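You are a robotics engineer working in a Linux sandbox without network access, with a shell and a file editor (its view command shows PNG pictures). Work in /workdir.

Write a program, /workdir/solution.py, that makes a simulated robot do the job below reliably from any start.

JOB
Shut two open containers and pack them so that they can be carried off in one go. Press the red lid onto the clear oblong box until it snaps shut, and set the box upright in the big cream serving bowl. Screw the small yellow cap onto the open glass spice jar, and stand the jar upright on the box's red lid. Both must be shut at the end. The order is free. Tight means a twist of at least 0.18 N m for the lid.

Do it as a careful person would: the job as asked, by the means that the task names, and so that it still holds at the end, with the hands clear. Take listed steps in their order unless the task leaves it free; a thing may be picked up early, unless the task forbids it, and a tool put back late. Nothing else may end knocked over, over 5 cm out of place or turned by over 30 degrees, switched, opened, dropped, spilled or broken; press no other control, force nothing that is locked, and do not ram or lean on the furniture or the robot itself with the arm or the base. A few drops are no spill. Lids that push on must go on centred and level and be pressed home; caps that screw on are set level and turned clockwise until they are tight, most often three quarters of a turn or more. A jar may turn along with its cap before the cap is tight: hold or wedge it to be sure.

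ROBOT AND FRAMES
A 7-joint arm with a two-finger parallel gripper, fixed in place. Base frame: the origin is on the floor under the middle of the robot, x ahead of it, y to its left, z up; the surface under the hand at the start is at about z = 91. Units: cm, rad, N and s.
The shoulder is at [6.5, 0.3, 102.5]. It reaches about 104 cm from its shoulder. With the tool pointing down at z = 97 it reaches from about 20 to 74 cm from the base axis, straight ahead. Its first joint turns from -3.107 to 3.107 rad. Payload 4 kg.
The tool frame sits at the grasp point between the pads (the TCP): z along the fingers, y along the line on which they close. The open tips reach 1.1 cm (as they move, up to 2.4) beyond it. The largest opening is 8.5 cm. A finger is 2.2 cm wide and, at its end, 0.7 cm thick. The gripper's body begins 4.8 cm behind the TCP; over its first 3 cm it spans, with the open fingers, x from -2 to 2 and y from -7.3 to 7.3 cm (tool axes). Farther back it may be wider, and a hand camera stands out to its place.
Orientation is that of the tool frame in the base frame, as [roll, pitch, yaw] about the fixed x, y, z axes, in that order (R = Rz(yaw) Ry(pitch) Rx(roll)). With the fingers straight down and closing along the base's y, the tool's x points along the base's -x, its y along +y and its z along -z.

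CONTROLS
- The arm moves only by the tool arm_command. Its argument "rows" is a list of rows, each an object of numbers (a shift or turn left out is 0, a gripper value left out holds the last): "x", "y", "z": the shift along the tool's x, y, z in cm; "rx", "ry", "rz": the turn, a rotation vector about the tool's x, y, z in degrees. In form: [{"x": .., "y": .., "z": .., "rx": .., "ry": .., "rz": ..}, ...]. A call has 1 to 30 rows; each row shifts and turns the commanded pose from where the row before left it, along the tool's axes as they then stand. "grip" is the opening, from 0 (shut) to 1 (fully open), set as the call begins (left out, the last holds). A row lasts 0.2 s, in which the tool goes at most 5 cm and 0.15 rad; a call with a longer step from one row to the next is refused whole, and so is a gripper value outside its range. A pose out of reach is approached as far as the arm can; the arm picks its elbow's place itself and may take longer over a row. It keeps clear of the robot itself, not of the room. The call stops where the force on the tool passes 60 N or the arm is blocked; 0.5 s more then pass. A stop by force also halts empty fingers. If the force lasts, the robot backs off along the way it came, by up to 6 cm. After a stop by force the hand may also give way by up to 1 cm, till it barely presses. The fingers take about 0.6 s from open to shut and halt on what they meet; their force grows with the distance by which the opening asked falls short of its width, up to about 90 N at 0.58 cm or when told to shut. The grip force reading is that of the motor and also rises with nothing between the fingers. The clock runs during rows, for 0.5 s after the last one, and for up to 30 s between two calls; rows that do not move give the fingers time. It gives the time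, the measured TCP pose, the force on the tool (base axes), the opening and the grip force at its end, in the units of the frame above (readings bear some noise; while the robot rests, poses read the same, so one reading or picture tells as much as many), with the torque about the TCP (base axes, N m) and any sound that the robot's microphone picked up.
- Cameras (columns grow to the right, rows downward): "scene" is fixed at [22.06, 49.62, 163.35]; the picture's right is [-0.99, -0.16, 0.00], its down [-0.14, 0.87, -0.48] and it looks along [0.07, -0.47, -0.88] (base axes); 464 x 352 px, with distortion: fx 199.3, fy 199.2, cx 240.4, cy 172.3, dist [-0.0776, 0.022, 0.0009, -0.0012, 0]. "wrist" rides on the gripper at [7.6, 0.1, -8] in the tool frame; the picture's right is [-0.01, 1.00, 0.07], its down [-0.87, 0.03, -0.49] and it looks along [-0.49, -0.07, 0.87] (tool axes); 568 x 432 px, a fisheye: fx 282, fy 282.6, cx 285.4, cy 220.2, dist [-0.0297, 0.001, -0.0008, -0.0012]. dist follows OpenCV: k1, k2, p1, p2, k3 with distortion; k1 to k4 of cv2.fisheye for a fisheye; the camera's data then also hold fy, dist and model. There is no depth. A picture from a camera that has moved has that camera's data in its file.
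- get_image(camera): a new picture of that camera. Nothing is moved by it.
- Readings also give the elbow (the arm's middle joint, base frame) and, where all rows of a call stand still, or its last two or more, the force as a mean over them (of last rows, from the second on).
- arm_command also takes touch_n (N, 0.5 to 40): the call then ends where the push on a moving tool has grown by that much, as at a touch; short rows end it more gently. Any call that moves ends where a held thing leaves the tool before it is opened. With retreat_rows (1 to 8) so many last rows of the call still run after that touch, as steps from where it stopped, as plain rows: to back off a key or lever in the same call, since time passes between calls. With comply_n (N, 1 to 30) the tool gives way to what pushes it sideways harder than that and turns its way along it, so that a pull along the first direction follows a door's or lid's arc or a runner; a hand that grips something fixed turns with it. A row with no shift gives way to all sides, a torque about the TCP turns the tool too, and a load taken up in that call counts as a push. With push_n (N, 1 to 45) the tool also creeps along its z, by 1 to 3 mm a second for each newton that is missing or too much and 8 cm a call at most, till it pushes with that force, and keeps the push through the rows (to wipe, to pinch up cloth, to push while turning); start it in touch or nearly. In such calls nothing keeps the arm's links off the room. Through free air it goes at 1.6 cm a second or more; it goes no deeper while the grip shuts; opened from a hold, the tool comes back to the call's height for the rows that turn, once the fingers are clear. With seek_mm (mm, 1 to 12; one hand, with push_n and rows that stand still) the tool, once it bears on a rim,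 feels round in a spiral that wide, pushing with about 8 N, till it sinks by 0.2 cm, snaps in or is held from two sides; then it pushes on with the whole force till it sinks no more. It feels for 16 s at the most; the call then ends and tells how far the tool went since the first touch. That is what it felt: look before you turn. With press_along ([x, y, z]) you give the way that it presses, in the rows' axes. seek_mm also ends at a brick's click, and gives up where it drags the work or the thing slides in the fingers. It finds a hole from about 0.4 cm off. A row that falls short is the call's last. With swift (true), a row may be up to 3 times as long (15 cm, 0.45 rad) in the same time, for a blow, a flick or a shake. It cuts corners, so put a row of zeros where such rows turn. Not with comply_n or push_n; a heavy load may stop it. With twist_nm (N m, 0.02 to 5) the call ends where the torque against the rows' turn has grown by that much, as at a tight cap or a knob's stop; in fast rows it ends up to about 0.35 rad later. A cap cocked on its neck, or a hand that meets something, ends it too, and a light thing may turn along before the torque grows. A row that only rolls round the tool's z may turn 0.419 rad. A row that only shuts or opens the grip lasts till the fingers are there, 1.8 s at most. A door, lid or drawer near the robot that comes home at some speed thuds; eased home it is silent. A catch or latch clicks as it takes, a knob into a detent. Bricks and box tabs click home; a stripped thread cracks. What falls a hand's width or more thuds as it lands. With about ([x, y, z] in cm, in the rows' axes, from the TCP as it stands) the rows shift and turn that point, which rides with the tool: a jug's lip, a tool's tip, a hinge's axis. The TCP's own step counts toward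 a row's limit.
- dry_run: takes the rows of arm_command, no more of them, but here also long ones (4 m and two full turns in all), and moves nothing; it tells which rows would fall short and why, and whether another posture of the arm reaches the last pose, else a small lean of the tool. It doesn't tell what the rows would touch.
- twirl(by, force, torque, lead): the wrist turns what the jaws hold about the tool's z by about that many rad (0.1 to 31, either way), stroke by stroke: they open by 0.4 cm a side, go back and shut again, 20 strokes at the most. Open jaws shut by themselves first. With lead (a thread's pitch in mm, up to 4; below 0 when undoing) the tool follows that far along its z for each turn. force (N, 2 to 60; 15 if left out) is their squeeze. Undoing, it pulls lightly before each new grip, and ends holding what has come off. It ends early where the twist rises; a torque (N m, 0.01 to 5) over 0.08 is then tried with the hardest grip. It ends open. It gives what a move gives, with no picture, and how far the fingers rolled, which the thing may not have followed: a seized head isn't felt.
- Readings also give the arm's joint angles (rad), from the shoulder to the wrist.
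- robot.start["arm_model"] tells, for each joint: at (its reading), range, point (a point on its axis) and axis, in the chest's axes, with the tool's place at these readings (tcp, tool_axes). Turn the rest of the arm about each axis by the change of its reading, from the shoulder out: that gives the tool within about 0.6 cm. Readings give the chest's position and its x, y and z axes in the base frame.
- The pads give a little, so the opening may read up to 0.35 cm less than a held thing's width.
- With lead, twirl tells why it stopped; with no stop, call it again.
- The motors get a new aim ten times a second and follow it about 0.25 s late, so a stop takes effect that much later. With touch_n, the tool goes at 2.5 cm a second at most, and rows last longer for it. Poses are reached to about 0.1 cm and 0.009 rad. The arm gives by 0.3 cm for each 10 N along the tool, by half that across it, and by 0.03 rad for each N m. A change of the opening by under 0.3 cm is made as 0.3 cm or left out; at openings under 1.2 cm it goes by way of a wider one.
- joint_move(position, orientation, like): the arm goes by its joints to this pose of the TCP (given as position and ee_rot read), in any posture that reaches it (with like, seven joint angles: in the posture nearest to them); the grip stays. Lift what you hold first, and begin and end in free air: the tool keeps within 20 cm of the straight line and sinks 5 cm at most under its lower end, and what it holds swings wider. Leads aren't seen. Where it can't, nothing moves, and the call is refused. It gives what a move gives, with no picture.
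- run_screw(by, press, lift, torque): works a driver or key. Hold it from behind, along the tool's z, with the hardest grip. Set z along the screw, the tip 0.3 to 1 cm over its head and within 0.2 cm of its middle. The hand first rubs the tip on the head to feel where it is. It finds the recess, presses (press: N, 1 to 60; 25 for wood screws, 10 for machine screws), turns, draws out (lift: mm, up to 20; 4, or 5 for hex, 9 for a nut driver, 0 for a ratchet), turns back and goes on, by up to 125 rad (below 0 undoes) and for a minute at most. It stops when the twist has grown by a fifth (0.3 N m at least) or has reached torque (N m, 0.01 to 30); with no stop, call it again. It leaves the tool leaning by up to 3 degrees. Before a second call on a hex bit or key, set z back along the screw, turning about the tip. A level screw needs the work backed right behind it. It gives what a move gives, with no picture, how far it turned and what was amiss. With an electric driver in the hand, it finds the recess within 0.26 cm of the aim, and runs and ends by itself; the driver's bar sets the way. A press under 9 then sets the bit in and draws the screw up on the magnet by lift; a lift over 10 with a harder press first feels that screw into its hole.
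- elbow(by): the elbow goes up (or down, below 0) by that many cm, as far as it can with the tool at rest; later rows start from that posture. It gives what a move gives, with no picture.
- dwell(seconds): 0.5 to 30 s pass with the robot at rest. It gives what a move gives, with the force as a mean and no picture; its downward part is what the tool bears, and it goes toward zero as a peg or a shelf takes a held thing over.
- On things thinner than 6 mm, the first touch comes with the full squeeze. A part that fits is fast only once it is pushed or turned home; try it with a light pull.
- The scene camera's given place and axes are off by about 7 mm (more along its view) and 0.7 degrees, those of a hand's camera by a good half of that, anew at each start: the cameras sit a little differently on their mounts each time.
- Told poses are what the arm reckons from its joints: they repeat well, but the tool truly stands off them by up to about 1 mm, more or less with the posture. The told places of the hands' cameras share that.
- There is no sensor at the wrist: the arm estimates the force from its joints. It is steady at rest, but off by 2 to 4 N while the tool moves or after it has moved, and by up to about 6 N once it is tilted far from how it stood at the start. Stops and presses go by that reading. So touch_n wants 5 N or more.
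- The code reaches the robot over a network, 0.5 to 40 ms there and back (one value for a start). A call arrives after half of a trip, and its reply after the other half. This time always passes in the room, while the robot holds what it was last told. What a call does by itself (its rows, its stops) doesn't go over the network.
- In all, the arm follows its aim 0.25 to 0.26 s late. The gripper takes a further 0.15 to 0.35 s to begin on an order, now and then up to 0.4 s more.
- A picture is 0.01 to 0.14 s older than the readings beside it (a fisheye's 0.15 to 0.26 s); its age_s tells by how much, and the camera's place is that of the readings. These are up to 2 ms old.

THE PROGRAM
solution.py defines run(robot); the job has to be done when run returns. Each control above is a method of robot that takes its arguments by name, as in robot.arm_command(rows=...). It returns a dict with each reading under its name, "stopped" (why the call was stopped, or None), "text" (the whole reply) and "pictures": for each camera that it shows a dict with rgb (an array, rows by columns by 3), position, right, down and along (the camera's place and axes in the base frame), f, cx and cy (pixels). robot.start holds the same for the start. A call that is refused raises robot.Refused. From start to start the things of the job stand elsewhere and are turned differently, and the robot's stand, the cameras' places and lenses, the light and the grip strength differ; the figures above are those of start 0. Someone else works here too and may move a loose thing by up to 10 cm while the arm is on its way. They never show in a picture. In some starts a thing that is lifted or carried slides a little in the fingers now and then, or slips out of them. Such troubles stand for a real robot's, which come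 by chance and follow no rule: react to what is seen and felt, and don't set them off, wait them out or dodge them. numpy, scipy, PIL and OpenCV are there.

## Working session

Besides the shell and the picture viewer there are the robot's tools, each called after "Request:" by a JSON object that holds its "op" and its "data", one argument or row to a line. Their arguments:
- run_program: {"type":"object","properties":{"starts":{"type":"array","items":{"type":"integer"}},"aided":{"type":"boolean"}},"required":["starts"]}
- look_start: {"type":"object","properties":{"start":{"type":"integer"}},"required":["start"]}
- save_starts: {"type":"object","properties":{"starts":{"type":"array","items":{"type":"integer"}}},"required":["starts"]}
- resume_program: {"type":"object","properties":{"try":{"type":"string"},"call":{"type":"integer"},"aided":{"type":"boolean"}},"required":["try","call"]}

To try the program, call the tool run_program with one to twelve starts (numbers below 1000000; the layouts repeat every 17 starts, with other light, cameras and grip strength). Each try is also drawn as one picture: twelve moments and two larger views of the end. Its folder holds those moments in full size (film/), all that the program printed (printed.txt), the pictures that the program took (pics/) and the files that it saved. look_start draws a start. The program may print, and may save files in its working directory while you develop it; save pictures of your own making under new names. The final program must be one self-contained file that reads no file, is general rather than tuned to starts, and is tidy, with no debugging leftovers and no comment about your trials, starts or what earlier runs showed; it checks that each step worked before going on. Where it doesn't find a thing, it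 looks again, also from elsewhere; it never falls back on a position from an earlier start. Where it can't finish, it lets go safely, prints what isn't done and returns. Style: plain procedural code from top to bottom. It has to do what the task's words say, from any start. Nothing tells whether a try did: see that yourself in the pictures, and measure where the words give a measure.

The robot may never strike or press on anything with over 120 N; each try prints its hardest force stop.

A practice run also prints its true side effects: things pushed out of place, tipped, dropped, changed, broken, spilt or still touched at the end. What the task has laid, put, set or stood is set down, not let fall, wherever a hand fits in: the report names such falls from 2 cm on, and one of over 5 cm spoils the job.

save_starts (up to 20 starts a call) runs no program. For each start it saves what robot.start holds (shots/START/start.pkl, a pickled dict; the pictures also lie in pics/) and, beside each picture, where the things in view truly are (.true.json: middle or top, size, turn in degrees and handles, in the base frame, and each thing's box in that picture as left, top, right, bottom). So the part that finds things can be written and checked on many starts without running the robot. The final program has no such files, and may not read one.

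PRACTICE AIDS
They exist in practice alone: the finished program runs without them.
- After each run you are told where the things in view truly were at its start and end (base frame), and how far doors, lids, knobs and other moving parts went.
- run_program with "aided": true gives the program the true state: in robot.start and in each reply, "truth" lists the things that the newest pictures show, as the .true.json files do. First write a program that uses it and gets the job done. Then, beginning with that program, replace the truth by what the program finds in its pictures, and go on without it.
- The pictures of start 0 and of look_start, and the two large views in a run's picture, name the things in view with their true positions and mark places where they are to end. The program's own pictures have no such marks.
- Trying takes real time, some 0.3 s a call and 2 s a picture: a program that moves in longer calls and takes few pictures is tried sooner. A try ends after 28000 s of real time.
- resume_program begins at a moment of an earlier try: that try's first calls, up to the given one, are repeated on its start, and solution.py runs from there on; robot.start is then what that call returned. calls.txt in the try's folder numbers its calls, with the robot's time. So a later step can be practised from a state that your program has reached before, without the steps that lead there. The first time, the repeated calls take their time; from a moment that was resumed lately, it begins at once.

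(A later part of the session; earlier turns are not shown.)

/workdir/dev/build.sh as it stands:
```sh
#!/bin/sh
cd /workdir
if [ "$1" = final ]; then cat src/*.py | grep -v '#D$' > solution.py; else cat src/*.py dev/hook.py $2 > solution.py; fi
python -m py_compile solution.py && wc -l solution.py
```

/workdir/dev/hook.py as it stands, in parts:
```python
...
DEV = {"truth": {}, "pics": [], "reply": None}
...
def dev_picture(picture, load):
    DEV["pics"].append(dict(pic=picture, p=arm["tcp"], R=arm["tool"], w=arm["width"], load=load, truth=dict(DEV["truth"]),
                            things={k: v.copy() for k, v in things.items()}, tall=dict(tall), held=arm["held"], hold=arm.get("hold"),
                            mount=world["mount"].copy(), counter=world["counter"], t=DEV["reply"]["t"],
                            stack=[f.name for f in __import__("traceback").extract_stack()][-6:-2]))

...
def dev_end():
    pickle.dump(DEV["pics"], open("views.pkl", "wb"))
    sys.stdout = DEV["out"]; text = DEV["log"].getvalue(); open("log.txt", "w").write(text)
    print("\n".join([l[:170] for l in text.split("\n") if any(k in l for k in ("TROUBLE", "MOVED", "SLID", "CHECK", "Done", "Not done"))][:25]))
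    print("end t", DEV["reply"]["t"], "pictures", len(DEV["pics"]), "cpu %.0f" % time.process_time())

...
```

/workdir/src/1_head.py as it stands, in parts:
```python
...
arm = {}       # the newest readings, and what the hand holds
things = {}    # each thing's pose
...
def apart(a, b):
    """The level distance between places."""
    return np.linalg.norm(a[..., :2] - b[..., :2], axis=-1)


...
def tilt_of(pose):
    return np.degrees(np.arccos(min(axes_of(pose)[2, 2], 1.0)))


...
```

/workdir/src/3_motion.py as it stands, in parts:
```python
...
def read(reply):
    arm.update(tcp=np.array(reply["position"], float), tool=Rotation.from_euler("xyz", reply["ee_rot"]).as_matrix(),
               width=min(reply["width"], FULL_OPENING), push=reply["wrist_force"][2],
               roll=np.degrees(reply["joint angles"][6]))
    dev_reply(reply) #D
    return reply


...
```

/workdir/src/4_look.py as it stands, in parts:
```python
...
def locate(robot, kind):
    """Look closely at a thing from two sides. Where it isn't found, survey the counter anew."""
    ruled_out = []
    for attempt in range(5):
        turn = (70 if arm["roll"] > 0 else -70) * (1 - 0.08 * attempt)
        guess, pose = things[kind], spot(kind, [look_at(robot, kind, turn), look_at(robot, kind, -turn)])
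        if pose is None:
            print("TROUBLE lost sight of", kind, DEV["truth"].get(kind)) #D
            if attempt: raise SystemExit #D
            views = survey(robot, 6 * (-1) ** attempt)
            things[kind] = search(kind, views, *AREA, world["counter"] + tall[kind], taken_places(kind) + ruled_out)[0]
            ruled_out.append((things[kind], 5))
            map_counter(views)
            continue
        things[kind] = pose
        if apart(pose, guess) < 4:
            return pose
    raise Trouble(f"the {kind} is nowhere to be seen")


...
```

```bash
cd /workdir && cat src/7_box.py src/9_run.py
```

```text
# ---------------------------------------------------------------- the box

# The lid's way onto the box: along, across, its top over the box's, roll and pitch. The lid has hardly any play,
# so first an end tab and then one side of the skirt hook over the light box and draw it into line.
SEATING = np.array([(0.7, 0.4, 3.7, 0, 4), (0.7, 0.4, 2.65, 0, 4), (-0.2, 0.4, 2.65, 0, 4), (-0.55, 0.4, 2.25, 0, 0),
                    (-0.45, 0.75, 1.9, -8, 0), (-0.45, -0.15, 1.9, -8, 0), (-0.45, -0.55, 1.05, 0, 0)])


def over_box(along, across, height, roll=0.0, pitch=0.0):
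    box = things["box"]
    return np.r_[box[:3] + axes_of(box) @ (along, across, height), box[3], roll, pitch, 0, 0]


def beside_box():
    """A pose of the lid from which the camera sees the box past it."""
    for across in (4.5, 3.5, 2.5, 1.5):
        pose = over_box(0, across, 4.4, 8)
        if room_for("lid", pose, obstacles("lid", "box")) > 1.5:
            break
    return pose


def find_box(robot):
    if apart(locate(robot, "box"), SHOULDER) > 61:
        make_handy(robot, "box")


def lay_lid(robot):
    hold, things["lid"], goal = choose("lid", over_box(0, 0, 1), "box")
    things["box"][3] = goal[3]
    pinch_rim(robot, hold)
    for _ in range(3):
        see_hold(carry_over(robot, "box", beside_box))
        side = -np.sign(axes_of(things["box"])[:, 1] @ (things["box"][:3] - SHOULDER))
        stages = SEATING * (1, side, 1, side, 1)
        settle(robot, *hand_on(over_box(*stages[0]), arm["hold"]), 0.08)
        path = np.vstack([np.linspace(a, b, 6)[1:] for a, b in zip(stages, stages[1:])])
        caught = follow(robot, [hand_on(over_box(*stage), arm["hold"]) for stage in path], touch_n=12)
        dev_fit(caught) #D
        check_hold()
        if not caught:
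            release(robot)
            things["box"][:2], things["lid"][2] = things["lid"][:2], world["counter"] + SHUT_BOX
            return
        rise(robot, over_box(*stages[0])[2] - held_pose(arm["tcp"], arm["tool"])[2], 0.4)
    raise Trouble("the lid does not go onto the box")


def lid_lies_right(robot):
    """Whether the lid lies level with its skirt down round the box. The fingers stay on it if it does."""
    if abs(things["lid"][2] - world["counter"] - SHUT_BOX) > 1 or tilt_of(things["lid"]) > 2:
        return False
    if abs(touch_top(robot, "lid") - SHUT_BOX) < 0.38:
        return True
    rise(robot, HOVER)
    return False


def shut_box(robot):
    if apart(locate(robot, "lid"), things["box"]) > 12:
        find_box(robot)
    if not lid_lies_right(robot):
        lay_lid(robot)
        if not lid_lies_right(robot):
            raise Trouble("the lid lies askew on the box")
    for force in (25, 45, 45):
        reply = read(robot.arm_command(rows=[{}] * 8, push_n=force, press_along=(-UP @ arm["tool"]).tolist()))
        dev_state("pressed") #D
        if "snap" in str(reply.get("heard")):
            break
    else:
        raise Trouble("the lid did not snap shut")
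    tall["lid"], things["lid"][2] = SHUT_BOX, world["counter"] + SHUT_BOX
    del things["box"]
    ease_off(robot)
    rise(robot, HOVER)


# ---------------------------------------------------------------- packing

def level_box(robot, top):
    """The box swivels in the round bowl: press the high side of its rim down."""
    points, normals = ring("lid")
    axes = axes_of(things["lid"])
    spokes = (points - RIM / 2 * normals) @ axes.T
    place = things["lid"][:3] + spokes[np.argmax(spokes[:, 2] / np.linalg.norm(spokes, axis=1))]
    tool = fingertip(place, "lid")
    set_opening(robot, 0)
    travel(robot, place - tip_reach(0) * tool[:, 2] + HOVER * UP, tool)
    feel(robot, (top - place[2] - HOVER) * UP, 0.15, 15)
    rise(robot, HOVER)


def stow_box(robot):
    top = world["counter"] + BOX_IN_BOWL + SHUT_BOX
    if apart(locate(robot, "bowl"), locate(robot, "lid")) > 2.5:
        hold, things["lid"], goal = choose("lid", upright(things["bowl"], top))
        pinch_rim(robot, hold)
        see_hold(carry_over(robot, "bowl", lambda: upright(things["bowl"], top + 3.0, goal[3])))
        settle(robot, *hand_on(upright(things["bowl"], top + 1.7, goal[3]), arm["hold"]), 0.1)
        feel(robot, -1.5 * UP, 0.15, 10)
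        dev_state("down") #D
        release(robot)
        locate(robot, "lid")
    for _ in range(3):
        if tilt_of(things["lid"]) > 3:
            print("CHECK level", tilt_of(things["lid"])) #D
            level_box(robot, top)
            locate(robot, "lid")
    if abs(things["lid"][2] - top) > 1 or tilt_of(things["lid"]) > 7:
        raise Trouble("the box does not stand upright in the bowl")


def stow_jar(robot):
    top = things["lid"][2] - RECESS + SHUT_JAR
    if apart(locate(robot, "cap"), things["lid"]) > 2:
        hold, things["cap"], goal = choose("cap", upright(things["lid"], top), "lid")
        reach_round(robot, "cap", hold)
        close_on(robot, "cap", hold)
        carry_over(robot, "lid", lambda: upright(things["lid"], top + 3.0, goal[3]))
        lower(robot, upright(things["lid"], top, goal[3]))
        release(robot)
        if apart(locate(robot, "cap"), things["lid"]) > 2:
            raise Trouble("the jar does not stand on the lid")


STEPS = ((take_stock, "find the things"), (feel_counter, "feel the counter's height"),
         (lay_cap, "set the cap on the jar"), (screw_down, "screw the cap down"), (tighten, "tighten the cap"),
         (shut_box, "shut the box"), (stow_box, "set the box in the bowl"), (stow_jar, "stand the jar on the box"))


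def succeeds(robot, step):
    try:
        step(robot)
        return True
    except (Trouble, robot.Refused) as trouble:
        print("TROUBLE", step.__name__, trouble); dev_state("trouble") #D
        return False


def run(robot):
    arm.update(held=None)
    tall.update(HEIGHT)
    world.update(counter=91.0, mount=np.zeros(6), clutter=np.zeros((0, 3)), twist=0.0)
    read(robot.start)
    steps, failures = list(STEPS), 0
    while steps and failures < 6:
        if succeeds(robot, steps[0][0]):
            steps, failures = steps[1:], 0
        else:
            failures += 1
            if not any(succeeds(robot, let_go) for _ in range(3)):
                break
    succeeds(robot, unwind)
    undone = [name for step, name in STEPS if (step, name) in steps or step is tighten and world["twist"] < TIGHT]
    print("Not done: " + ", ".join(undone) if undone else "Done.")
```

```bash
cd /workdir && cat src/2_vision.py
```

```text
# ---------------------------------------------------------------- pictures

def camera_of(view, mount=None):
    """The hand camera's place and axes, corrected for how it truly sits on its bracket."""
    mount = world["mount"] if mount is None else mount
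    eye = view["eye"] + view["tool"] @ mount[:3]
    return eye, turned(mount[3:], 1.0) @ view["axes"]


def project(view, points, mount=None):
    eye, axes = camera_of(view, mount)
    q = (points - eye) @ axes.T
    radius = np.hypot(q[..., 0], q[..., 1]) + 1e-9
    angle = np.arctan2(radius, q[..., 2])
    bent = angle * np.polyval(np.r_[view["dist"][3::-1], 1.0], np.minimum(angle, 1.4) ** 2)
    return view["middle"] + view["focal"] * q[..., :2] * (bent / radius)[..., None]


def sample(image, pixels):
    return cv2.remap(image, pixels.astype(np.float32), None, cv2.INTER_LINEAR)


def grown(mask, radius):
    disc = cv2.getStructuringElement(cv2.MORPH_ELLIPSE, (2 * radius + 1, 2 * radius + 1))
    return cv2.dilate(mask.astype(np.uint8), disc) > 0


def open_sight(view, tcp, width, load):
    """1 where the picture shows the room; 0 on the hand, on its load and outside the lens circle."""
    rows, columns = view["grey"].shape
    hidden = np.ones((rows, columns), np.uint8)
    cv2.circle(hidden, tuple(int(c) for c in view["middle"]), int(0.49 * columns), 0, -1)
    hidden[[0, -1]] = hidden[:, [0, -1]] = 1
    half, tip = width / 2, tip_reach(width)
    finger = [(1.1, half, tip), (1.1, half + 0.8, tip), (1.1, half + 1.7, tip - 1.5),
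              (1.1, half, tip - 4), (1.1, half + 1.9, tip - 4)]
    links = [(1.9, half + 0.2, tip - 3.8), (1.9, half + 3.4, tip - 3.8), (1.9, 0.9, -7), (1.9, 7.4, -7)]
    for part in (finger, links):
        for side in (1, -1):
            corners = np.array([(face * x, side * y, z) for x, y, z in part for face in (1, -1)])
            between = (corners[:, None] + corners[None]).reshape(-1, 3) / 2
            pixels = project(view, tcp + between @ view["tool"].T)
            cv2.fillConvexPoly(hidden, cv2.convexHull(pixels.astype(np.int32)), 1)
    if load is not None:
        cv2.fillConvexPoly(hidden, cv2.convexHull(project(view, load).astype(np.int32)), 1)
    return (~grown(hidden, 7)).astype(np.float32)


def make_view(picture, tcp, tool, width, load=None):
    rgb = cv2.GaussianBlur(picture["rgb"].astype(np.float32), (0, 0), 0.8) + 8
    red, green, blue = cv2.split(np.log(rgb))
    view = {"eye": np.array(picture["position"], float), "tool": tool,
            "axes": np.array([picture["right"], picture["down"], picture["along"]], float),
            "focal": np.array([picture["f"], picture.get("fy", picture["f"])]),
            "middle": np.array([picture["cx"], picture["cy"]]), "dist": np.array(picture["dist"], float),
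            "colour": np.log(rgb), "grey": (red + green + blue) / 3,
            "red": red - green - 0.5 * np.maximum(green - blue, 0)}
    view["open"] = open_sight(view, tcp, width, load)
    plain = (view["open"] > 0) & (view["red"] < 0.3)
    lit = plain & (view["grey"] >= np.percentile(view["grey"][plain], 55))
    view["counter"] = counter = np.median(view["colour"][lit], axis=0)
    view["warm"] = red - green - np.median((red - green)[lit])
    view["yellow"] = green - blue - np.median((green - blue)[lit])
    r, g, b = cv2.split(np.exp(view["colour"] - counter))
    view["lid"], view["cap"] = r - g, g - b
    return view


# ---------------------------------------------------------------- finding things

def evidence(kind, view, grid, cell):
    """What speaks for a thing on a level grid, the lie of edges and its colour, and how much each cell counts."""
    pixels = project(view, grid)
    weight, colour = sample(view["open"], pixels), np.zeros(grid.shape[:2])
    if kind == "lid":
        return np.clip((sample(view["red"], pixels) - 0.25) / 0.2, 0, 1)[..., None], weight
    if kind == "cap":
        return np.clip((sample(view["yellow"], pixels) - 0.45) / 0.25, 0, 1)[..., None], weight
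    if kind == "jar":
        yellow, warm = (sample(view[hue], project(view, grid - SPICE * UP)) for hue in ("yellow", "warm"))
        rays = grid - SPICE * UP - view["eye"]
        past_cap = np.linalg.norm(np.cross(things["cap"][:3] - UP - view["eye"], rays), axis=2) / np.linalg.norm(rays, axis=2)
        colour = np.clip((yellow - 0.08) / 0.15, 0, 1) * (warm > 0) * (warm < yellow + 0.12) * (past_cap > 2.6)
    weight *= sample((~grown(view["red"] > 0.4, 6)).astype(np.float32), pixels)
    grey = cv2.GaussianBlur(sample(view["grey"], pixels), (0, 0), 0.8)
    gx, gy = cv2.Sobel(grey, -1, 1, 0), cv2.Sobel(grey, -1, 0, 1)
    edges = np.dstack([gx * gx - gy * gy, 2 * gx * gy]) / (gx * gx + gy * gy + 0.005)[..., None]
    return np.dstack([cv2.GaussianBlur(edges, (0, 0), 0.24 / cell), colour]), weight


def stencils(kind, yaw, cell):
    """The patterns that a thing's parts leave in its evidence; a perfect match scores 1."""
    a, b, r = SHAPE[kind]
    reach = int((np.hypot(a - r, b - r) + r + 2.6) / cell)
    x, y = np.meshgrid(*[np.arange(-reach, reach + 1) * cell] * 2)
    c, s, _ = heading(yaw)
    x, y = c * x + s * y, c * y - s * x
    u, v = np.abs(x) - (a - r), np.abs(y) - (b - r)
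    outside = np.hypot(np.maximum(u, 0), np.maximum(v, 0)) + np.minimum(np.maximum(u, v), 0) - r
    inner, outer = outside < 0, (outside > 1.2) & (outside < 2.4)
    patch = (inner / inner.sum() - outer / outer.sum())[..., None]
    if kind in ("lid", "cap"):
        return [patch]
    ny, nx = np.gradient(outside, cell)
    band = np.exp(-0.5 * (outside / (0.6 * cell)) ** 2)
    sides = [band * ((u > v) == end) * ((x if end else y) * sign > 0) for end in (0, 1) for sign in (1, -1)]
    rims = [np.dstack([nx * nx - ny * ny, 2 * nx * ny, 0 * x]) * (side / side.sum())[..., None]
            for side in ([band] if kind == "bowl" else sides)]
    return rims + [patch * (0, 0, 1)] * (4 if kind == "jar" else 0)


def search(kind, views, low, high, top, skip=()):
    """The best match for a thing between two corners: its rough pose and its score."""
    cell = {"lid": 0.4, "bowl": 0.4}.get(kind, 0.2)
    level = top - {"lid": 0.7, "cap": 0.6, "bowl": 0}.get(kind, FLANGE)
    border = len(stencils(kind, 0, cell)[0]) // 2
    xs, ys = (np.arange(low[i] - border * cell, high[i] + border * cell, cell) for i in (0, 1))
    grid = np.dstack(np.meshgrid(xs, ys, [level]))
    total, count = 0, 0
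    for view in views:
        found, weight = evidence(kind, view, grid, cell)
        ray = view["eye"] - grid
        weight = weight * (ray[..., 2] / np.linalg.norm(ray, axis=2)) ** 2
        total, count = total + found * weight[..., None], count + weight[..., None]
    mean = (total / np.maximum(count, min(0.3 * len(views), 1))).astype(np.float32)
    if kind == "box":
        mean /= np.sqrt(cv2.GaussianBlur((mean ** 2).sum(2), (0, 0), 1.5 / cell))[..., None] * 2 + 0.2
    middles = grid[border:-border, border:-border]
    allowed = np.ones(middles.shape[:2], bool)
    for place, radius in skip:
        allowed &= apart(middles, place) > radius
    best, pose = -np.inf, None
    for yaw in np.arange(0, 180, {"box": 3, "lid": 5}.get(kind, 180)):
        parts = [cv2.matchTemplate(mean, part.astype(np.float32), cv2.TM_CCORR) for part in stencils(kind, yaw, cell)]
        score = np.prod(np.maximum(parts, 0.01), axis=0) ** (1 / len(parts))
        score[~allowed] = -1
        at = np.unravel_index(np.argmax(score), score.shape)
        if score[at] > best:
            best, pose = float(score[at]), upright(middles[at], top, yaw)
    return pose, best


def silhouette(kind, pose, eye):
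    """The points of a thing that form its outline from this eye, in its own axes, and their normals."""
    points, normals = ring(kind, 32 if kind in ("cap", "jar") else 96)
    levels = {"lid": [(0.4, 0), (0.12, 0.12), (0, 0.4), (0, SKIRT)],
              "cap": [(0.1, 0), (0, 0.1), (0, HEIGHT["cap"])], "box": [(0, FLANGE)], "jar": [(0, 0.4)]}.get(kind, [(0, 0)])
    rings = [points - inset * normals - depth * UP for inset, depth in levels]
    if kind == "lid":
        tab = (np.abs(points[:, 1:2]) < 2.7)
        rings.append(np.where(tab, points + 0.05 * normals - (SKIRT + TAB) * UP, rings[-1]))
    rings = np.array(rings)
    ray = rings - (eye - pose[:3]) @ axes_of(pose)
    outermost = np.argmax((ray * normals).sum(2) / np.maximum(-ray[..., 2], 0.1), axis=0)
    return rings[outermost, np.arange(len(points))], normals


def placed(pose, points, normals):
    return pose[:3] + (points + normals * [pose[6], pose[7], 0]) @ axes_of(pose).T


def trace(kind, pose, view, span):
    """Look across the expected outline, up to span to each side, for the true one in a picture."""
    points, normals = silhouette(kind, pose, camera_of(view)[0])
    expected = project(view, placed(pose, points, normals))
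    outward = (project(view, placed(pose, points + 0.1 * normals, normals)) - expected) / 0.1
    along = project(view, placed(pose, points + 0.1 * np.cross(UP, normals), normals)) - expected
    across = along[:, ::-1] * [1, -1] / np.linalg.norm(along, axis=1, keepdims=True)
    offsets = np.arange(-span - 0.6, span + 0.61, 0.04)
    lines = expected[:, None] + offsets[None, :, None] * outward[:, None]
    image = view[{"lid": "lid", "cap": "cap", "bowl": "colour"}.get(kind, "grey")]
    spread = (-3, -2, -1, 0, 1, 2, 3) if kind in ("box", "bowl") else (-1, 0, 1)
    profile = np.mean([sample(image, lines + k * along[:, None]) for k in spread], axis=0)
    profile = cv2.GaussianBlur(profile, (21, 1), 2.2)
    slope = np.gradient(profile, 0.04, axis=1)
    if kind == "bowl":
        strength, least = np.linalg.norm(slope, axis=2), 0.2
    elif kind in ("box", "jar"):
        strength, least = np.gradient(slope, 0.04, axis=1) * (-1 if kind == "box" else 1), 0.4
    else:
        strength, least = -slope, 0.2
    near = np.exp(-0.5 * (offsets / span) ** 2) * (np.abs(offsets) <= span)
    crest = (strength >= np.roll(strength, 1, axis=1)) & (strength >= np.roll(strength, -1, axis=1))
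    peak = np.clip(np.argmax(strength * crest * near, axis=1), 1, len(offsets) - 2)
    before, at, after = (strength[np.arange(len(peak)), peak + k] for k in (-1, 0, 1))
    shift = offsets[peak] + 0.02 * (after - before) / np.maximum(2 * at - before - after, 1e-6)
    seen = expected + shift[:, None] * outward
    visible = sample(view["open"], expected[None])[0] > 0.99
    good = visible & (at > least) & (near[peak] > 0)
    good[good] &= sample(view["open"], np.clip(seen, -9, 9999)[None])[0][good] > 0.99
    return {"view": view, "points": points[good], "normals": normals[good], "seen": seen[good],
            "across": across[good], "visible": int(visible.sum())}


def misfit(traced, pose, mount=None):
    pixels = project(traced["view"], placed(pose, traced["points"], traced["normals"]), mount)
    return ((pixels - traced["seen"]) * traced["across"]).sum(1)


def facing(views, pose):
    """The views that look steeply enough on this place."""
    return [v for v in views if apart(v["eye"], pose) < 0.85 * (v["eye"][2] - pose[2])]


def fit(poses, slack, views, spans=(0.9, 0.5, 0.3), mount_slack=(0,) * 6):
    """Fit the things' outlines, and the camera's mount if it has slack, to the pictures.

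    slack tells for each figure of each pose how far it may be off; 0 keeps it fixed.
    Returns the poses, the mount and for each thing the share of its outline that matches.
    """
    kinds = list(poses)
    first = np.concatenate([world["mount"]] + [poses[kind] for kind in kinds])
    scale = np.concatenate([mount_slack] + [slack[kind] for kind in kinds]).astype(float)
    free = scale > 0

    def unpack(steps):
        full = first.copy()
        full[free] += steps * scale[free]
        return dict(zip(kinds, full[6:].reshape(-1, 8))), full[:6]

    def residuals(steps):
        now, mount = unpack(steps)
        errors = np.concatenate([[]] + [misfit(t, now[kind], mount) for kind, t in traces])
        return np.r_[np.sign(errors) * np.sqrt(np.log1p((errors / soft) ** 2)), steps]

    steps = np.zeros(free.sum())
    for span in spans:
        now, mount = unpack(steps)
        kept, world["mount"], soft = world["mount"], mount, max(0.8, 3 * span)
        traces = [(kind, trace(kind, now[kind], view, span)) for kind in kinds
                  for view in (facing(views, now[kind]) or views)]
        world["mount"] = kept
        steps = least_squares(residuals, steps, diff_step=None, max_nfev=15).x
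    now, mount = unpack(steps)
    share = {}
    for kind in kinds:
        own = [t for k, t in traces if k == kind]
        matched = sum((np.abs(misfit(t, now[kind], mount)) < 1.6).sum() for t in own)
        share[kind] = matched / max(sum(t["visible"] for t in own), 12)
    return now, mount, share


def bare_counter(view):
    """1 where the picture shows nothing but the counter, lit or in shadow."""
    change = view["colour"] - view["counter"]
    shade = change.mean(2)
    tint = np.abs(change - shade[..., None]).max(2)
    contrast = cv2.morphologyEx(view["grey"], cv2.MORPH_GRADIENT, np.ones((3, 3), np.uint8))
    smooth = ~grown((shade < -0.9) | (tint > 0.22) | (contrast > 0.12), 13)
    count, patches = cv2.connectedComponents(smooth.astype(np.uint8))
    alike = [n for n in range(1, count) if np.median((shade - 2 * tint)[patches == n]) > -0.5]
    return view["open"] * grown(np.isin(patches, alike), 12)


def map_counter(views):
    """Carve away all space through which bare counter is seen; what is left standing is clutter."""
    grid = np.dstack(np.meshgrid(np.arange(25.0, 96), np.arange(-70.0, 61), [world["counter"]]))
    masks = [bare_counter(view) for view in views]
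    layers = []
    for height in range(TALLEST):
        free, sightings = 0, 0
        for view, mask in zip(views, masks):
            pixels = project(view, grid + height * UP)
            free, sightings = free + (sample(mask, pixels) > 0.9), sightings + sample(view["open"], pixels)
        if height == 0:
            agreed = free > np.maximum(0.5 * sightings, 1)
            first = grid[np.arange(len(grid)), np.argmax(agreed, axis=1)][agreed.any(1)]
            world["edge"] = theilslopes(first[:, 0], first[:, 1], method="joint")[:2]
            world["bare"] = grid[free > 0]
            covered = (free == 0) & (sightings > 0.5) & (from_edge(grid) > 3)
            standing = grown(~grown(~covered, 1), 1)
        standing = standing & (free == 0)
        layers.append(grid[standing] + height * UP)
    clutter = np.vstack(layers[1:])
    for kind, pose in things.items():
        clutter = clutter[outside_of(kind, pose, clutter) > (3.5 if kind == "jar" else 1.5)]
    world["clutter"] = clutter
```

```bash
cd /workdir && python - <<'E'
import re
s=open('dev/hook.py').read()
s=s.replace('hold=arm.get("hold"),','hold=tuple(arm.get("hold") or ()),')
s=s.replace('''    pickle.dump(DEV["pics"], open("views.pkl", "wb"))
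    sys.stdout = DEV["out"]; text = DEV["log"].getvalue(); open("log.txt", "w").write(text)
''','''    sys.stdout = DEV["out"]; text = DEV["log"].getvalue(); open("log.txt", "w").write(text)
    pickle.dump(DEV["pics"], open("views.pkl", "wb"))
''')
open('dev/hook.py','w').write(s)
E
ls runs | tail -5; ls runs/043_start0; wc -l runs/043_start*/calls.txt; tail -70 runs/043_start3/calls.txt | cut -c1-200
```

```text
042_start3
042_start4
043_start0
043_start2
043_start3
calls.txt
film
film.png
pics
printed.txt
solution.py
views.pkl
  491 runs/043_start0/calls.txt
  311 runs/043_start2/calls.txt
  460 runs/043_start3/calls.txt
 1262 total
391 739.2 s arm_command
392 740.1 s arm_command
393 741.2 s arm_command
394 743.6 s arm_command
395 744.5 s arm_command
396 745.6 s arm_command
397 746.6 s arm_command
398 748.9 s arm_command
399 750.4 s dwell
400 751.5 s arm_command
401 753.3 s arm_command
402 757.1 s arm_command
403 757.1 s get_image
404 763.1 s arm_command
405 763.1 s get_image
406 767.0 s arm_command
407 767.0 s get_image
408 772.9 s arm_command
409 772.9 s get_image
410 774.2 s arm_command
411 780.6 s arm_command
412 780.6 s get_image
413 781.8 s arm_command
414 787.5 s arm_command
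415 788.4 s arm_command
416 789.7 s arm_command
417 792.1 s arm_command
418 792.8 s arm_command
419 793.7 s arm_command
420 794.9 s arm_command
421 795.8 s arm_command
422 797.6 s arm_command
423 799.1 s dwell
424 800.4 s arm_command
425 802.4 s arm_command
426 805.8 s arm_command
427 805.8 s get_image
428 811.8 s arm_command
429 811.8 s get_image
430 815.5 s arm_command
431 815.5 s get_image
432 821.3 s arm_command
433 821.4 s get_image
434 822.7 s arm_command
435 824.6 s arm_command
436 824.6 s get_image
437 825.8 s arm_command
438 831.4 s arm_command
439 832.3 s arm_command
440 833.7 s arm_command
441 836.0 s arm_command
442 836.9 s arm_command
443 837.8 s arm_command
444 838.6 s arm_command
445 839.3 s arm_command
446 840.0 s arm_command
447 840.8 s arm_command
448 841.5 s arm_command
449 842.2 s arm_command
450 843.0 s arm_command
451 843.7 s arm_command
452 844.5 s arm_command
453 845.4 s arm_command
454 846.3 s arm_command
455 848.0 s arm_command
456 849.5 s dwell
457 850.5 s arm_command
458 852.4 s arm_command
459 854.0 s arm_command
460 857.9 s joint_move
```

```bash
cd /workdir && python - <<'E'
s=open('src/4_look.py').read()
s=s.replace('''        things[kind] = pose
        if apart(pose, guess) < 4:
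''','''        if tilt_of(pose) < 2.5:
            pose[4:6] = 0
        things[kind] = pose
        if apart(pose, guess) < 4:
''')
open('src/4_look.py','w').write(s)
E
dev/build.sh dev
```

```text
1383 solution.py
```

Request:
{"op": "run_program", "data": {
  "starts": [0,3],
  "aided": true
}}

```text
start 0: the program ran to its end; ended at 922 s after 511 calls; force stops 0; side effects: none; picture: runs/044_start0/film.png
truly, at the start (base frame, cm): food box middle [70.9, 6.1, 94.0], turned -81.0 degrees; serving bowl top [57.6, -26.8, 91.8], turned 74.0 degrees; cumin jar middle [50.4, 13.0, 96.0], turned -9.0 degrees; lid middle [49.5, 41.2, 92.8], turned -108.0 degrees; lid middle [47.0, -0.4, 91.9], turned -37.0 degrees; serving bowl middle [57.6, -26.8, 96.0], turned 74.0 degrees; pepper mill head middle [64.9, 25.2, 105.3], turned to 0.0 degrees (shut 0.0, open 360.0); salt shaker middle [68.6, 18.7, 95.4], turned -56.0 degrees; pepper mill middle [64.9, 25.2, 96.9], turned -47.0 degrees
truly, at the end (base frame, cm): food box middle [57.5, -26.9, 96.4], turned -31.0 degrees; cumin jar middle [57.2, -26.5, 104.8], turned 68.0 degrees; lid middle [57.4, -26.8, 99.4], turned 149.0 degrees; lid middle [57.1, -26.3, 109.2], turned 115.0 degrees; serving bowl middle [57.3, -26.7, 96.0], turned 74.0 degrees
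truly, parts that move: pepper mill head turns from 0 (shut) to 360 (open) degrees: 0 at the start, 0 to 0 on the way, 0 at the end; kitchen scale tare button slides from 0 (shut) to 2 (open) mm: -0 at the start, -0 to -0 on the way, -0 at the end; citrus press lever turns from 143 (shut) to 0 (open) degrees: -0 at the start, -0 to -0 on the way, -0 at the end
TROUBLE lost sight of box {'name': 'food box', 'centre': [63.0, 0.0, 94.0], 'size': [16.2, 9.0, 6.1], 'yaw': -6.0, 'tilt': 0, 'foot_top_z': [91.0, 97.1]}
CHECK twist 0.27
CHECK twist 0.27
CHECK twist 0.27
   SLID cap [ 0.08 -0.18  0.11] tilt 0 t 527.0 w 4.23
   SLID cap [-0.06 -0.62  7.03] tilt 2 t 530.0 w 3.6
TROUBLE tighten stopped in row 8: the held thing left the tool; the commanded pose is now the measured one
   SLID cap [0.03 0.21 0.09] tilt 0 t 531.5 w 3.6
CHECK twist 0.27
CHECK twist 0.28
CHECK twist 0.28
   SLID lid [-0.02 -0.03 -0.32] tilt 3 t 783.1 w 1.2
Done.
end t 922.0 pictures 77 cpu 31

start 3: the program ran to its end; ended at 703 s after 375 calls; force stops 0; side effects: none; picture: runs/044_start3/film.png
truly, at the start (base frame, cm): food box middle [49.3, 12.6, 94.7], turned 85.0 degrees; serving bowl top [54.2, -21.2, 92.5], turned 88.0 degrees; cumin jar middle [70.7, 9.2, 96.7], turned 56.0 degrees; lid middle [49.5, 34.3, 93.5], turned -120.0 degrees; lid middle [49.8, -3.1, 92.6], turned -42.0 degrees; pepper mill head middle [64.7, 22.6, 106.0], turned to 0.0 degrees (shut 0.0, open 360.0); pepper mill middle [64.7, 22.6, 97.6], turned -32.0 degrees; serving bowl middle [54.2, -21.2, 96.7], turned 88.0 degrees; salt shaker middle [72.7, 17.5, 96.1], turned -38.0 degrees
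truly, at the end (base frame, cm): food box middle [54.2, -21.1, 97.2], turned -16.0 degrees; cumin jar middle [54.1, -21.2, 105.5], turned 171.0 degrees; lid middle [54.2, -21.1, 100.1], turned 164.0 degrees; lid middle [54.1, -21.2, 110.0], turned -135.0 degrees; serving bowl middle [54.2, -21.2, 96.7], turned 88.0 degrees
truly, parts that move: pepper mill head turns from 0 (shut) to 360 (open) degrees: 0 at the start, 0 to 0 on the way, 0 at the end; kitchen scale tare button slides from 0 (shut) to 2 (open) mm: -0 at the start, -0 to -0 on the way, -0 at the end; citrus press lever turns from 143 (shut) to 0 (open) degrees: -0 at the start, -0 to -0 on the way, -0 at the end
CHECK twist 0.24
CHECK twist 0.24
CHECK twist 0.24
   SLID cap [ 0.23 -0.02  0.1 ] tilt 0 t 475.8 w 4.32
   SLID lid [ 0.14 -0.69  1.5 ] tilt 1 t 623.4 w 1.0
TROUBLE stow_box stopped in row 3: the held thing left the tool; the commanded pose is now the measured one
Done.
end t 702.6 pictures 61 cpu 21
```

```bash
cd /workdir && cut -c1-230 runs/044_start0/log.txt
```

```text
 #10 survey lid [49.52 40.9  93.89] err [-0.28 -0.11  0.19 -0.42] [ 0.    0.   -0.15  0.  ] tilt 0
 #10 survey cap [46.85 -0.49 93.01] err [-0.15 -0.09  0.21  0.  ] [ 0.    0.   -0.02 -0.04] tilt 0
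 #10 survey bowl [ 57.28 -26.92 101.11] err [-0.32 -0.12  0.11 -0.  ] [ 0.    0.   -0.06 -0.17] tilt 0
 #10 survey box [70.8   5.8  97.26] err [-0.29  0.13  0.26 -3.  ] [0. 0. 0. 0.] tilt 0
 #10 survey jar [ 50.4   12.6  101.21] err [-0.   -0.4   0.21  0.  ] [0. 0. 0. 0.] tilt 0
   spot jar 0.53
 #12 refine share 0.72 jar [ 50.33  12.76 101.21] err [-0.07 -0.24  0.21  0.  ] [0. 0. 0. 0.] tilt 0
   spot box 0.45
 #14 refine share 0.77 box [70.78  5.94 97.26] err [-0.14  0.14  0.26 -0.48] [ 0.    0.   -0.11 -0.1 ] tilt 0
   spot lid 0.98
 #16 refine share 1.00 lid [49.6  41.03 94.37] err [-0.13 -0.15  0.67 -0.28] [ 0.33  0.28 -0.12 -0.08] tilt 0
 #17 refine share 1.00 lid [49.7  40.97 94.29] err [-0.15 -0.26  0.59 -0.52] [-3.16 -0.23  0.01 -0.07] tilt 0
  touch lid 2.43 t 92.7 [49.65 41.04  4.4 ] F [1.0, -2.3, 3.1] Mz -0.26 w 0.0 q7 -1 ('lid', [49.5, 41.2, 92.8], -108.0, 0) stopped in row 9: the force on the tool chang
   spot jar 0.51
 #19 refine share 0.70 jar [ 50.37  12.75 100.96] err [-0.03 -0.25 -0.04  0.  ] [0. 0. 0. 0.] tilt 0
   spot cap 0.88
 #21 refine share 1.00 cap [46.91 -0.47 92.76] err [-0.09 -0.07 -0.04  0.  ] [ 0.    0.   -0.01 -0.03] tilt 0
centre cost jar 0.05 90
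   gripped jar 4.23 4.23 15.8
   gripped jar 4.23 4.23 25.7
 #22 centred jar [ 50.31  12.76 100.96] err [ 0.03 -0.03 -0.04 -0.  ] [0. 0. 0. 0.] tilt 0
  released t 140.2 [50.33 12.75 13.39] F [1.1, -1.1, -0.4] Mz -0.29 w 7.47 q7 34 ('jar', [50.3, 12.8, 96.0], -10.0, 0) 
centre cost cap 0.06 90
 #23 refine share 1.00 cap [46.8  -0.65 92.76] err [ 0.11 -0.3  -0.04 -0.  ] [ 0.    0.    0.02 -0.01] tilt 0
   gripped cap 3.87 3.87 23.4
   gripped cap 3.93 3.93 23.1
 #23 centred cap [46.87 -0.44 92.76] err [ 0.02 -0.05 -0.04 -0.  ] [0. 0. 0. 0.] tilt 0
 #24 in hand share 1.00 cap [ 50.61  12.61 104.92] err [ 0.24  0.15  0.02 -0.  ] [0.25 0.41 0.   0.  ] tilt 1
 #24    expected cap [ 50.34  12.77 104.81] err [ 0.02 -0.07 -0.09 -0.  ] [0.12 0.41 0.   0.  ] tilt 1
  cap touch t 180.6 [50.26 12.75 11.42] F [2.7, -1.3, 1.7] Mz -0.03 w 3.93 q7 -10 ('jar', [50.3, 12.8, 96.0], -10.0, 0) ('cap', [50.3, 12.8, 100.7], -53.0, 0) stopped in row 29: the force on the tool chan
  released t 182.8 [50.28 12.72 14.1 ] F [1.9, -0.9, -0.9] Mz -0.09 w 6.0 q7 -10 ('jar', [50.3, 12.8, 96.0], -10.0, 0) ('cap', [50.3, 12.8, 100.7], -53.0, 0) 
   spot cap 0.89
 #26 refine share 0.66 cap [ 50.23  12.54 101.7 ] err [-0.07 -0.26  0.1   0.  ] [ 0.    0.    0.01 -0.  ] tilt 0
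  touch cap 10.70 t 203.9 [50.23 12.55 13.04] F [1.9, -1.3, 1.0] Mz -0.11 w 0.0 q7 -12 ('jar', [50.3, 12.8, 96.0], -10.0, 0) ('cap', [50.3, 12.8, 100.7], -53.0, 0) stopped in row 25: the force on the tool chan
 #27 refine share 0.97 cap [ 50.36  12.96 101.66] err [ 0.1  -0.14  0.06 -0.  ] [ 0.    0.    0.01 -0.  ] tilt 0
   gripped cap 3.87 3.87 23.1
  stroke t 227.7 [50.34 12.76 11.32] F [-0.2, 0.0, 18.3] Mz -0.1 w 3.87 q7 -108 ('jar', [50.4, 12.7, 96.0], -10.0, 0) ('cap', [50.4, 12.7, 100.5], 88.0, 0) 
   gripped cap 3.93 3.93 23.3
  stroke t 253.2 [50.5  12.39 11.52] F [-0.5, -4.5, 32.3] Mz 0.01 w 3.93 q7 -107 ('jar', [50.6, 12.3, 96.0], -179.0, 1) ('cap', [50.5, 12.4, 100.5], -132.0, 1) 
  released t 256.3 [50.28 12.59 14.56] F [0.2, 0.1, -1.6] Mz -0.11 w 6.09 q7 -107 ('jar', [50.3, 12.6, 96.0], -179.0, 0) ('cap', [50.3, 12.6, 100.4], -131.0, 0) 
  touch cap 10.36 t 272.4 [50.15 12.61 12.7 ] F [2.0, -2.3, -0.7] Mz -0.06 w 0.0 q7 -8 ('jar', [50.3, 12.6, 96.0], -179.0, 0) ('cap', [50.3, 12.6, 100.4], -131.0, 0) stopped in row 9: the force on the tool chang
   spot box 0.45
 #29 refine share 0.77 box [70.85  5.97 97.01] err [-0.12  0.06  0.01 -0.73] [ 0.    0.   -0.09 -0.09] tilt 0
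   choose box [0.2, 0.3, 0.5, 0.2, 0.4, 0.5, 1.2, 1.2, 1.4, 6.3, 7.8, 8.1]
 #30 refine share 0.92 box [71.    5.96 97.01] err [ 0.16  0.08  0.01 -0.17] [ 0.    0.   -0.22  0.31] tilt 0
   gripped box 0.69 0.75 25.8
  down t 307.3 [62.54 -4.13  7.04] F [1.5, -0.7, -0.7] Mz 0.0 w 0.75 q7 -3 ('box', [63.0, 0.0, 94.1], -6.0, 1) stopped in row 8: the force on the tool chang
  released t 309.7 [62.54 -4.05 10.58] F [0.1, -0.9, -1.2] Mz -0.14 w 3.0 q7 -4 ('box', [63.0, 0.0, 94.0], -6.0, 0) 
   spot box 0.49
 #32 refine share 0.45 box [62.63 -0.25 98.31] err [0.35 0.27 1.21 2.42] [ 0.    0.   -0.16 -0.11] tilt 0
TROUBLE lost sight of box {'name': 'food box', 'centre': [63.0, 0.0, 94.0], 'size': [16.2, 9.0, 6.1], 'yaw': -6.0, 'tilt': 0, 'foot_top_z': [91.0, 97.1]}
   !! t 321.2 ['out of reach, approached as far as the arm can: row 3 (row 3: joint 6 at its end (1 is at the shoulder); short by 0.4 cm and 0.0 rad)']
   spot box 0.48
 #44 refine share 0.77 box [62.85 -0.15 97.01] err [ 0.14  0.16 -0.09 -0.47] [ 0.    0.   -0.07 -0.02] tilt 0
   spot cap 0.9
 #46 refine share 0.62 cap [ 50.21  12.35 101.32] err [-0.09 -0.25  0.02 -0.  ] [ 0.    0.    0.03 -0.01] tilt 0
  touch cap 10.35 t 393.1 [50.27 12.33 12.69] F [1.0, 0.2, 0.8] Mz -0.15 w 0.0 q7 -5 ('jar', [50.3, 12.6, 96.0], -179.0, 0) ('cap', [50.3, 12.6, 100.4], -131.0, 0) stopped in row 23: the force on the tool chan
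 #47 refine share 1.00 cap [ 50.45  12.36 101.31] err [ 0.08 -0.27  0.01 -0.  ] [0.   0.   0.02 0.  ] tilt 0
   gripped cap 3.93 3.93 23.6
 #48 refine share 0.94 box [62.78 -0.23 97.01] err [ 0.2   0.25 -0.09 -0.59] [ 0.    0.    0.1  -0.01] tilt 0
  down t 421.1 [62.83 -0.14 11.61] F [2.0, -2.5, 1.8] Mz -0.09 w 3.93 q7 1 ('box', [63.0, 0.0, 94.0], -6.0, 0) ('jar', [63.0, 0.1, 96.4], 165.0, 1) ('cap', [63.0, 0.0, 100.9], -148.0, 1) stopped in row 24: the force on the tool ch
   twists [-0.14 -0.11 -0.03 -0.16 -0.02 -0.18] [0.6, -3.2, -2.3]
   twists [ 0.07  0.03 -0.15  0.15  0.14  0.15  0.13  0.12  0.28  0.09  0.11  0.23] [-1.1, -7.6, 43.0]
  wedged t 451.6 [62.47  2.06 11.63] F [-1.1, -7.6, 43.0] Mz 0.26 w 3.87 q7 -62 ('box', [63.1, 0.5, 94.0], -12.0, 0) ('jar', [62.2, 2.0, 96.5], 99.0, 3) ('cap', [62.4, 2.0, 100.9], 147.0, 3) 
CHECK twist 0.27
   twists [-0.01 -0.2  -0.04 -0.21 -0.09  0.04] [1.6, 0.2, -1.8]
   twists [-0.16 -0.28 -0.21 -0.22 -0.03 -0.04  0.21  0.18  0.29  0.05  0.3   0.25] [2.9, -3.0, 48.2]
  wedged t 486.0 [62.75  2.4  11.58] F [2.9, -3.0, 48.2] Mz 0.26 w 3.87 q7 -61 ('box', [62.9, 1.1, 94.0], -12.0, 0) ('jar', [62.7, 2.4, 96.4], 100.0, 1) ('cap', [62.8, 2.4, 100.9], 147.0, 1) 
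CHECK twist 0.27
   twists [ 0.09 -0.1  -0.12 -0.15 -0.23 -0.21] [2.5, -1.0, -1.2]
   twists [-0.05 -0.04 -0.12  0.   -0.06 -0.14 -0.23  0.14  0.09  0.07  0.22  0.24] [3.0, -1.6, 45.9]
  wedged t 519.5 [62.71  2.45 11.55] F [3.0, -1.6, 45.9] Mz 0.25 w 3.87 q7 -61 ('box', [62.8, 1.1, 94.0], -12.0, 0) ('jar', [62.6, 2.4, 96.4], 100.0, 1) ('cap', [62.7, 2.4, 100.9], 147.0, 1) 
CHECK twist 0.27
  down t 524.8 [62.88 -0.14 11.57] F [3.4, -0.8, -1.4] Mz -0.06 w 3.87 q7 -59 ('box', [62.3, 1.2, 94.0], -13.0, 0) ('jar', [63.0, -0.2, 96.4], 99.0, 1) ('cap', [62.9, -0.2, 100.9], 146.0, 1) stopped in row 7: the force on the tool
   SLID cap [ 0.08 -0.18  0.11] tilt 0 t 527.0 w 4.23
   gripped cap 3.87 3.87 16.6
   SLID cap [-0.06 -0.62  7.03] tilt 2 t 530.0 w 3.6
   !! t 530.0 ['stopped in row 8: the held thing left the tool; the commanded pose is now the measured one']
TROUBLE tighten stopped in row 8: the held thing left the tool; the commanded pose is now the measured one
  trouble t 530.0 [62.84 -0.15 18.62] F [2.3, 0.4, -0.7] Mz 0.05 w 3.6 q7 -60 ('box', [62.3, 1.2, 94.0], -13.0, 0) ('jar', [63.4, 0.0, 96.4], 98.0, 2) ('cap', [63.5, 0.1, 100.9], 145.0, 2) stopped in row 8: the held thing left the
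   SLID cap [0.03 0.21 0.09] tilt 0 t 531.5 w 3.6
   spot box 0.48
 #50 refine share 0.71 box [62.17  1.04 97.01] err [ 0.09  0.19 -0.09  0.41] [ 0.    0.   -0.04 -0.03] tilt 0
   spot cap 0.9
 #52 refine share 0.64 cap [ 63.36  -0.13 101.31] err [ 0.06 -0.13 -0.39  0.  ] [0.   0.   0.04 0.09] tilt 0
  touch cap 10.79 t 561.3 [63.33 -0.14 13.13] F [1.6, -1.0, 0.6] Mz 0.03 w 0.0 q7 7 ('box', [62.3, 1.2, 94.0], -13.0, 0) ('jar', [63.3, 0.0, 96.4], 98.0, 0) ('cap', [63.3, 0.0, 100.8], 145.0, 0) stopped in row 23: the force on the
 #53 refine share 1.00 cap [ 63.44  -0.38 101.75] err [ 0.14 -0.38  0.05  0.  ] [ 0.    0.   -0.01 -0.01] tilt 0
   gripped cap 3.93 3.93 23.9
 #54 refine share 0.90 box [62.12  0.91 97.01] err [ 0.12  0.32 -0.09  0.29] [ 0.    0.    0.08 -0.  ] tilt 0
  down t 587.3 [62.17  0.94 11.59] F [1.9, 0.0, -0.3] Mz 0.01 w 3.93 q7 2 ('box', [62.3, 1.2, 94.0], -13.0, 0) ('jar', [62.1, 1.0, 96.4], 99.0, 0) ('cap', [62.1, 1.0, 100.8], 146.0, 0) stopped in row 24: the force on the tool chan
   twists [-0.11 -0.11 -0.09 -0.1  -0.13 -0.05] [2.9, -1.2, -0.7]
   twists [ 0.22 -0.02  0.15  0.08  0.12  0.28  0.3  -0.    0.29  0.13 -0.04  0.23] [-4.0, -7.2, 47.2]
  wedged t 617.8 [61.92  3.2  11.69] F [-4.0, -7.2, 47.2] Mz 0.27 w 3.93 q7 -68 ('box', [62.6, 1.7, 94.0], -18.0, 0) ('jar', [61.4, 3.4, 96.5], 26.0, 5) ('cap', [61.8, 3.4, 100.9], 73.0, 5) 
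CHECK twist 0.27
   twists [-0.13 -0.04 -0.24  0.03  0.02  0.01] [2.7, -1.6, -0.6]
   twists [ 0.18 -0.07  0.09  0.05  0.04  0.06  0.02  0.31  0.36  0.23  0.36  0.23] [-0.2, -3.8, 48.8]
  wedged t 652.1 [62.04  3.28 11.64] F [-0.2, -3.8, 48.8] Mz 0.26 w 3.87 q7 -67 ('box', [62.4, 2.0, 94.0], -18.0, 0) ('jar', [61.7, 3.5, 96.5], 26.0, 3) ('cap', [61.9, 3.5, 100.9], 73.0, 3) 
CHECK twist 0.28
   twists [-0.06 -0.08 -0.11  0.03 -0.16 -0.01] [1.3, -0.5, -1.0]
   twists [-0.05 -0.08 -0.1  -0.11  0.2  -0.13  0.03  0.18  0.22  0.29  0.24  0.28] [-1.1, -4.1, 46.9]
  wedged t 685.6 [62.14  3.29 11.66] F [-1.1, -4.1, 46.9] Mz 0.3 w 3.87 q7 -67 ('box', [62.0, 2.1, 94.0], -16.0, 0) ('jar', [61.8, 3.5, 96.5], 26.0, 3) ('cap', [62.0, 3.5, 100.9], 73.0, 3) 
CHECK twist 0.28
  down t 690.9 [62.19  1.07 11.59] F [1.7, -0.9, 1.3] Mz -0.01 w 3.87 q7 -66 ('box', [61.7, 2.5, 94.0], -17.0, 0) ('jar', [62.2, 1.3, 96.4], 25.0, 0) ('cap', [62.2, 1.3, 100.8], 72.0, 0) stopped in row 9: the force on the tool cha
   gripped cap 3.87 3.93 16.4
  down t 705.6 [52.01 14.   11.21] F [1.0, -1.6, 1.0] Mz -0.05 w 3.93 q7 -1 ('jar', [51.9, 14.0, 96.0], 113.0, 0) ('cap', [51.9, 14.0, 100.4], 160.0, 0) stopped in row 17: the force on the tool chan
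  released t 708.1 [52.   13.98 13.83] F [1.7, -0.9, -1.9] Mz -0.08 w 6.03 q7 -1 ('jar', [51.9, 14.0, 96.0], 113.0, 0) ('cap', [51.9, 14.0, 100.4], 160.0, 0) 
   spot cap 0.89
 #56 refine share 0.66 cap [ 52.05  14.   101.42] err [0.15 0.   0.12 0.  ] [ 0.    0.   -0.03  0.06] tilt 0
   spot lid 0.98
 #58 refine share 0.95 lid [49.64 41.   94.23] err [-0.14 -0.2   0.53 -0.29] [ 1.59  0.24 -0.15 -0.1 ] tilt 0
   spot box 0.49
 #60 refine share 0.62 box [61.51  2.14 97.01] err [ 0.08  0.4  -0.09  0.19] [ 0.    0.   -0.13  0.28] tilt 0
   choose lid [0.1, 0.1, 0.7, 0.7, 0.7, 0.7]
 #61 refine share 1.00 lid [49.68 41.03 93.5 ] err [-0.11 -0.23 -0.2  -0.48] [-1.07  0.13  0.13  0.06] tilt 0
  touch lid 2.68 t 754.0 [49.64 41.03  4.65] F [1.3, -1.8, 1.5] Mz -0.11 w 0.0 q7 23 ('lid', [49.6, 41.2, 92.8], -108.0, 0) stopped in row 7: the force on the tool chang
   gripped lid 1.2 1.2 12.8
 #62 refine share 0.85 box [61.54  2.54 97.01] err [-0.16 -0.01 -0.09  0.29] [0.   0.   0.06 0.36] tilt 0
 #62 in hand share 0.93 lid [ 62.72   6.13 101.25] err [ 0.06 -0.47 -0.85 -0.09] [8.84 0.28 0.   0.  ] tilt 9
 #62    expected lid [ 62.6    6.41 101.35] err [-0.14 -0.25 -0.75 -0.07] [ 8.17 -0.17  0.    0.  ] tilt 9
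   SLID lid [-0.02 -0.03 -0.32] tilt 3 t 783.1 w 1.2
   stage False [0.   0.   1.34] 1.0 3 box [61.2, 3.0, 94.1] 0 1.2
  released t 785.1 [59.78 -1.29 10.55] F [1.3, 0.0, -1.8] Mz -0.03 w 2.55 q7 -13 ('box', [61.2, 3.0, 94.0], -17.0, 0) ('lid', [61.2, 3.0, 97.0], 163.0, 0) 
 #63 refine share 1.00 lid [61.09  2.63 97.82] err [ 0.01 -0.38 -0.08 -0.34] [2.56 0.29 0.06 0.04] tilt 0
  touch lid 6.91 t 794.6 [61.34  2.81  8.88] F [0.4, 0.2, 0.0] Mz -0.01 w 0.0 q7 -4 ('box', [61.2, 3.0, 94.0], -17.0, 0) ('lid', [61.2, 3.0, 97.0], 163.0, 0) stopped in row 23: the force on the tool chan
   !! t 796.7 ['heard: snap']
  pressed t 796.7 [61.35  2.81  8.71] F [-2.7, -0.4, 24.6] Mz -0.07 w 0.0 q7 -3 ('box', [61.2, 3.0, 94.0], -17.0, 0) ('lid', [61.2, 3.0, 96.9], 163.0, 0) 
   spot bowl 0.8
 #65 refine share 0.91 bowl [ 57.34 -26.96 100.9 ] err [-0.26 -0.16 -0.1  -0.  ] [ 0.    0.   -0.04 -0.23] tilt 0
   spot lid 0.98
 #67 refine share 0.90 lid [61.14  2.81 97.68] err [-0.09  0.17 -0.12 -0.26] [-0.65 -0.51 -0.03 -0.02] tilt 0
   choose lid [0.0, 0.1, 0.6, 0.7, 0.6, 0.7]
 #68 refine share 1.00 lid [61.    2.72 97.69] err [-0.01 -0.29 -0.11 -0.32] [1.03 0.27 0.12 0.05] tilt 0
  touch lid 6.79 t 828.9 [61.19  2.8   8.76] F [1.4, -1.0, 1.3] Mz -0.03 w 0.0 q7 -16 ('box', [61.1, 3.0, 94.0], -17.0, 0) ('lid', [61.1, 3.0, 96.9], 163.0, 0) stopped in row 25: the force on the tool chan
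   gripped lid 1.2 1.2 12.4
 #69 refine share 0.91 bowl [ 57.16 -27.02 100.9 ] err [-0.44 -0.22 -0.1  -0.  ] [ 0.    0.    0.   -0.27] tilt 0
 #69 in hand share 0.83 lid [ 57.12 -27.13 102.79] err [ 0.1  -0.32 -0.31 -0.75] [0.69 2.29 0.   0.  ] tilt 0
 #69    expected lid [ 57.15 -26.93 103.03] err [ 0.02 -0.13 -0.07 -0.31] [-0.09 -0.17  0.    0.  ] tilt 0
  down t 849.5 [ 55.04 -30.6   11.35] F [1.4, -2.1, 0.0] Mz -0.04 w 1.2 q7 7 ('box', [57.3, -27.0, 96.5], -30.0, 2) ('lid', [57.2, -26.9, 99.4], 150.0, 2) ('bowl', [57.3, -26.7, 96.0], 74.0, 0) 
  released t 851.5 [ 54.94 -30.55  12.65] F [1.0, -1.0, -1.1] Mz -0.08 w 2.52 q7 7 ('box', [57.4, -26.9, 96.4], -31.0, 2) ('lid', [57.4, -26.8, 99.4], 149.0, 2) ('bowl', [57.3, -26.7, 96.0], 74.0, 0) 
   spot lid 0.99
 #71 refine share 0.83 lid [ 57.35 -26.87 100.4 ] err [ 0.01  0.09 -0.2   0.32] [ 1.42  2.27 -0.   -0.06] tilt 2
   spot cap 0.89
 #73 refine share 0.66 cap [ 52.06  14.01 101.42] err [0.16 0.01 0.12 0.  ] [ 0.    0.   -0.02  0.06] tilt 0
   choose cap [0.2, 0.0, 0.4]
 #74 refine share 1.00 cap [ 51.95  13.68 101.42] err [-0.03 -0.32  0.12  0.  ] [ 0.    0.   -0.01 -0.02] tilt 0
   gripped cap 4.35 4.32 25.9
 #75 refine share 1.00 lid [ 57.22 -26.99 100.47] err [ 0.06  0.25 -0.13  0.43] [-0.37  1.93 -0.   -0.06] tilt 2
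  down t 902.4 [ 57.41 -26.94  15.32] F [-0.8, -1.2, 1.6] Mz 0.11 w 4.32 q7 -1 ('box', [57.4, -26.9, 96.4], -31.0, 2) ('jar', [57.3, -26.8, 104.9], 68.0, 0) ('lid', [57.4, -26.8, 99.4], 149.0, 2) ('cap', [57.3, -26.8, 109.3], 115.
  released t 906.1 [ 53.76 -24.71  22.77] F [0.6, -2.5, 0.0] Mz 0.01 w 7.47 q7 -3 ('box', [57.5, -26.9, 96.4], -31.0, 3) ('jar', [57.2, -26.5, 104.8], 68.0, 3) ('lid', [57.4, -26.8, 99.4], 149.0, 3) ('cap', [57.1, -26.3, 109.2], 1
   spot cap 0.79
 #77 refine share 0.64 cap [ 57.13 -26.41 110.33] err [ 0.03 -0.11  0.13  0.  ] [0.   0.   0.02 0.03] tilt 3
Done.
```

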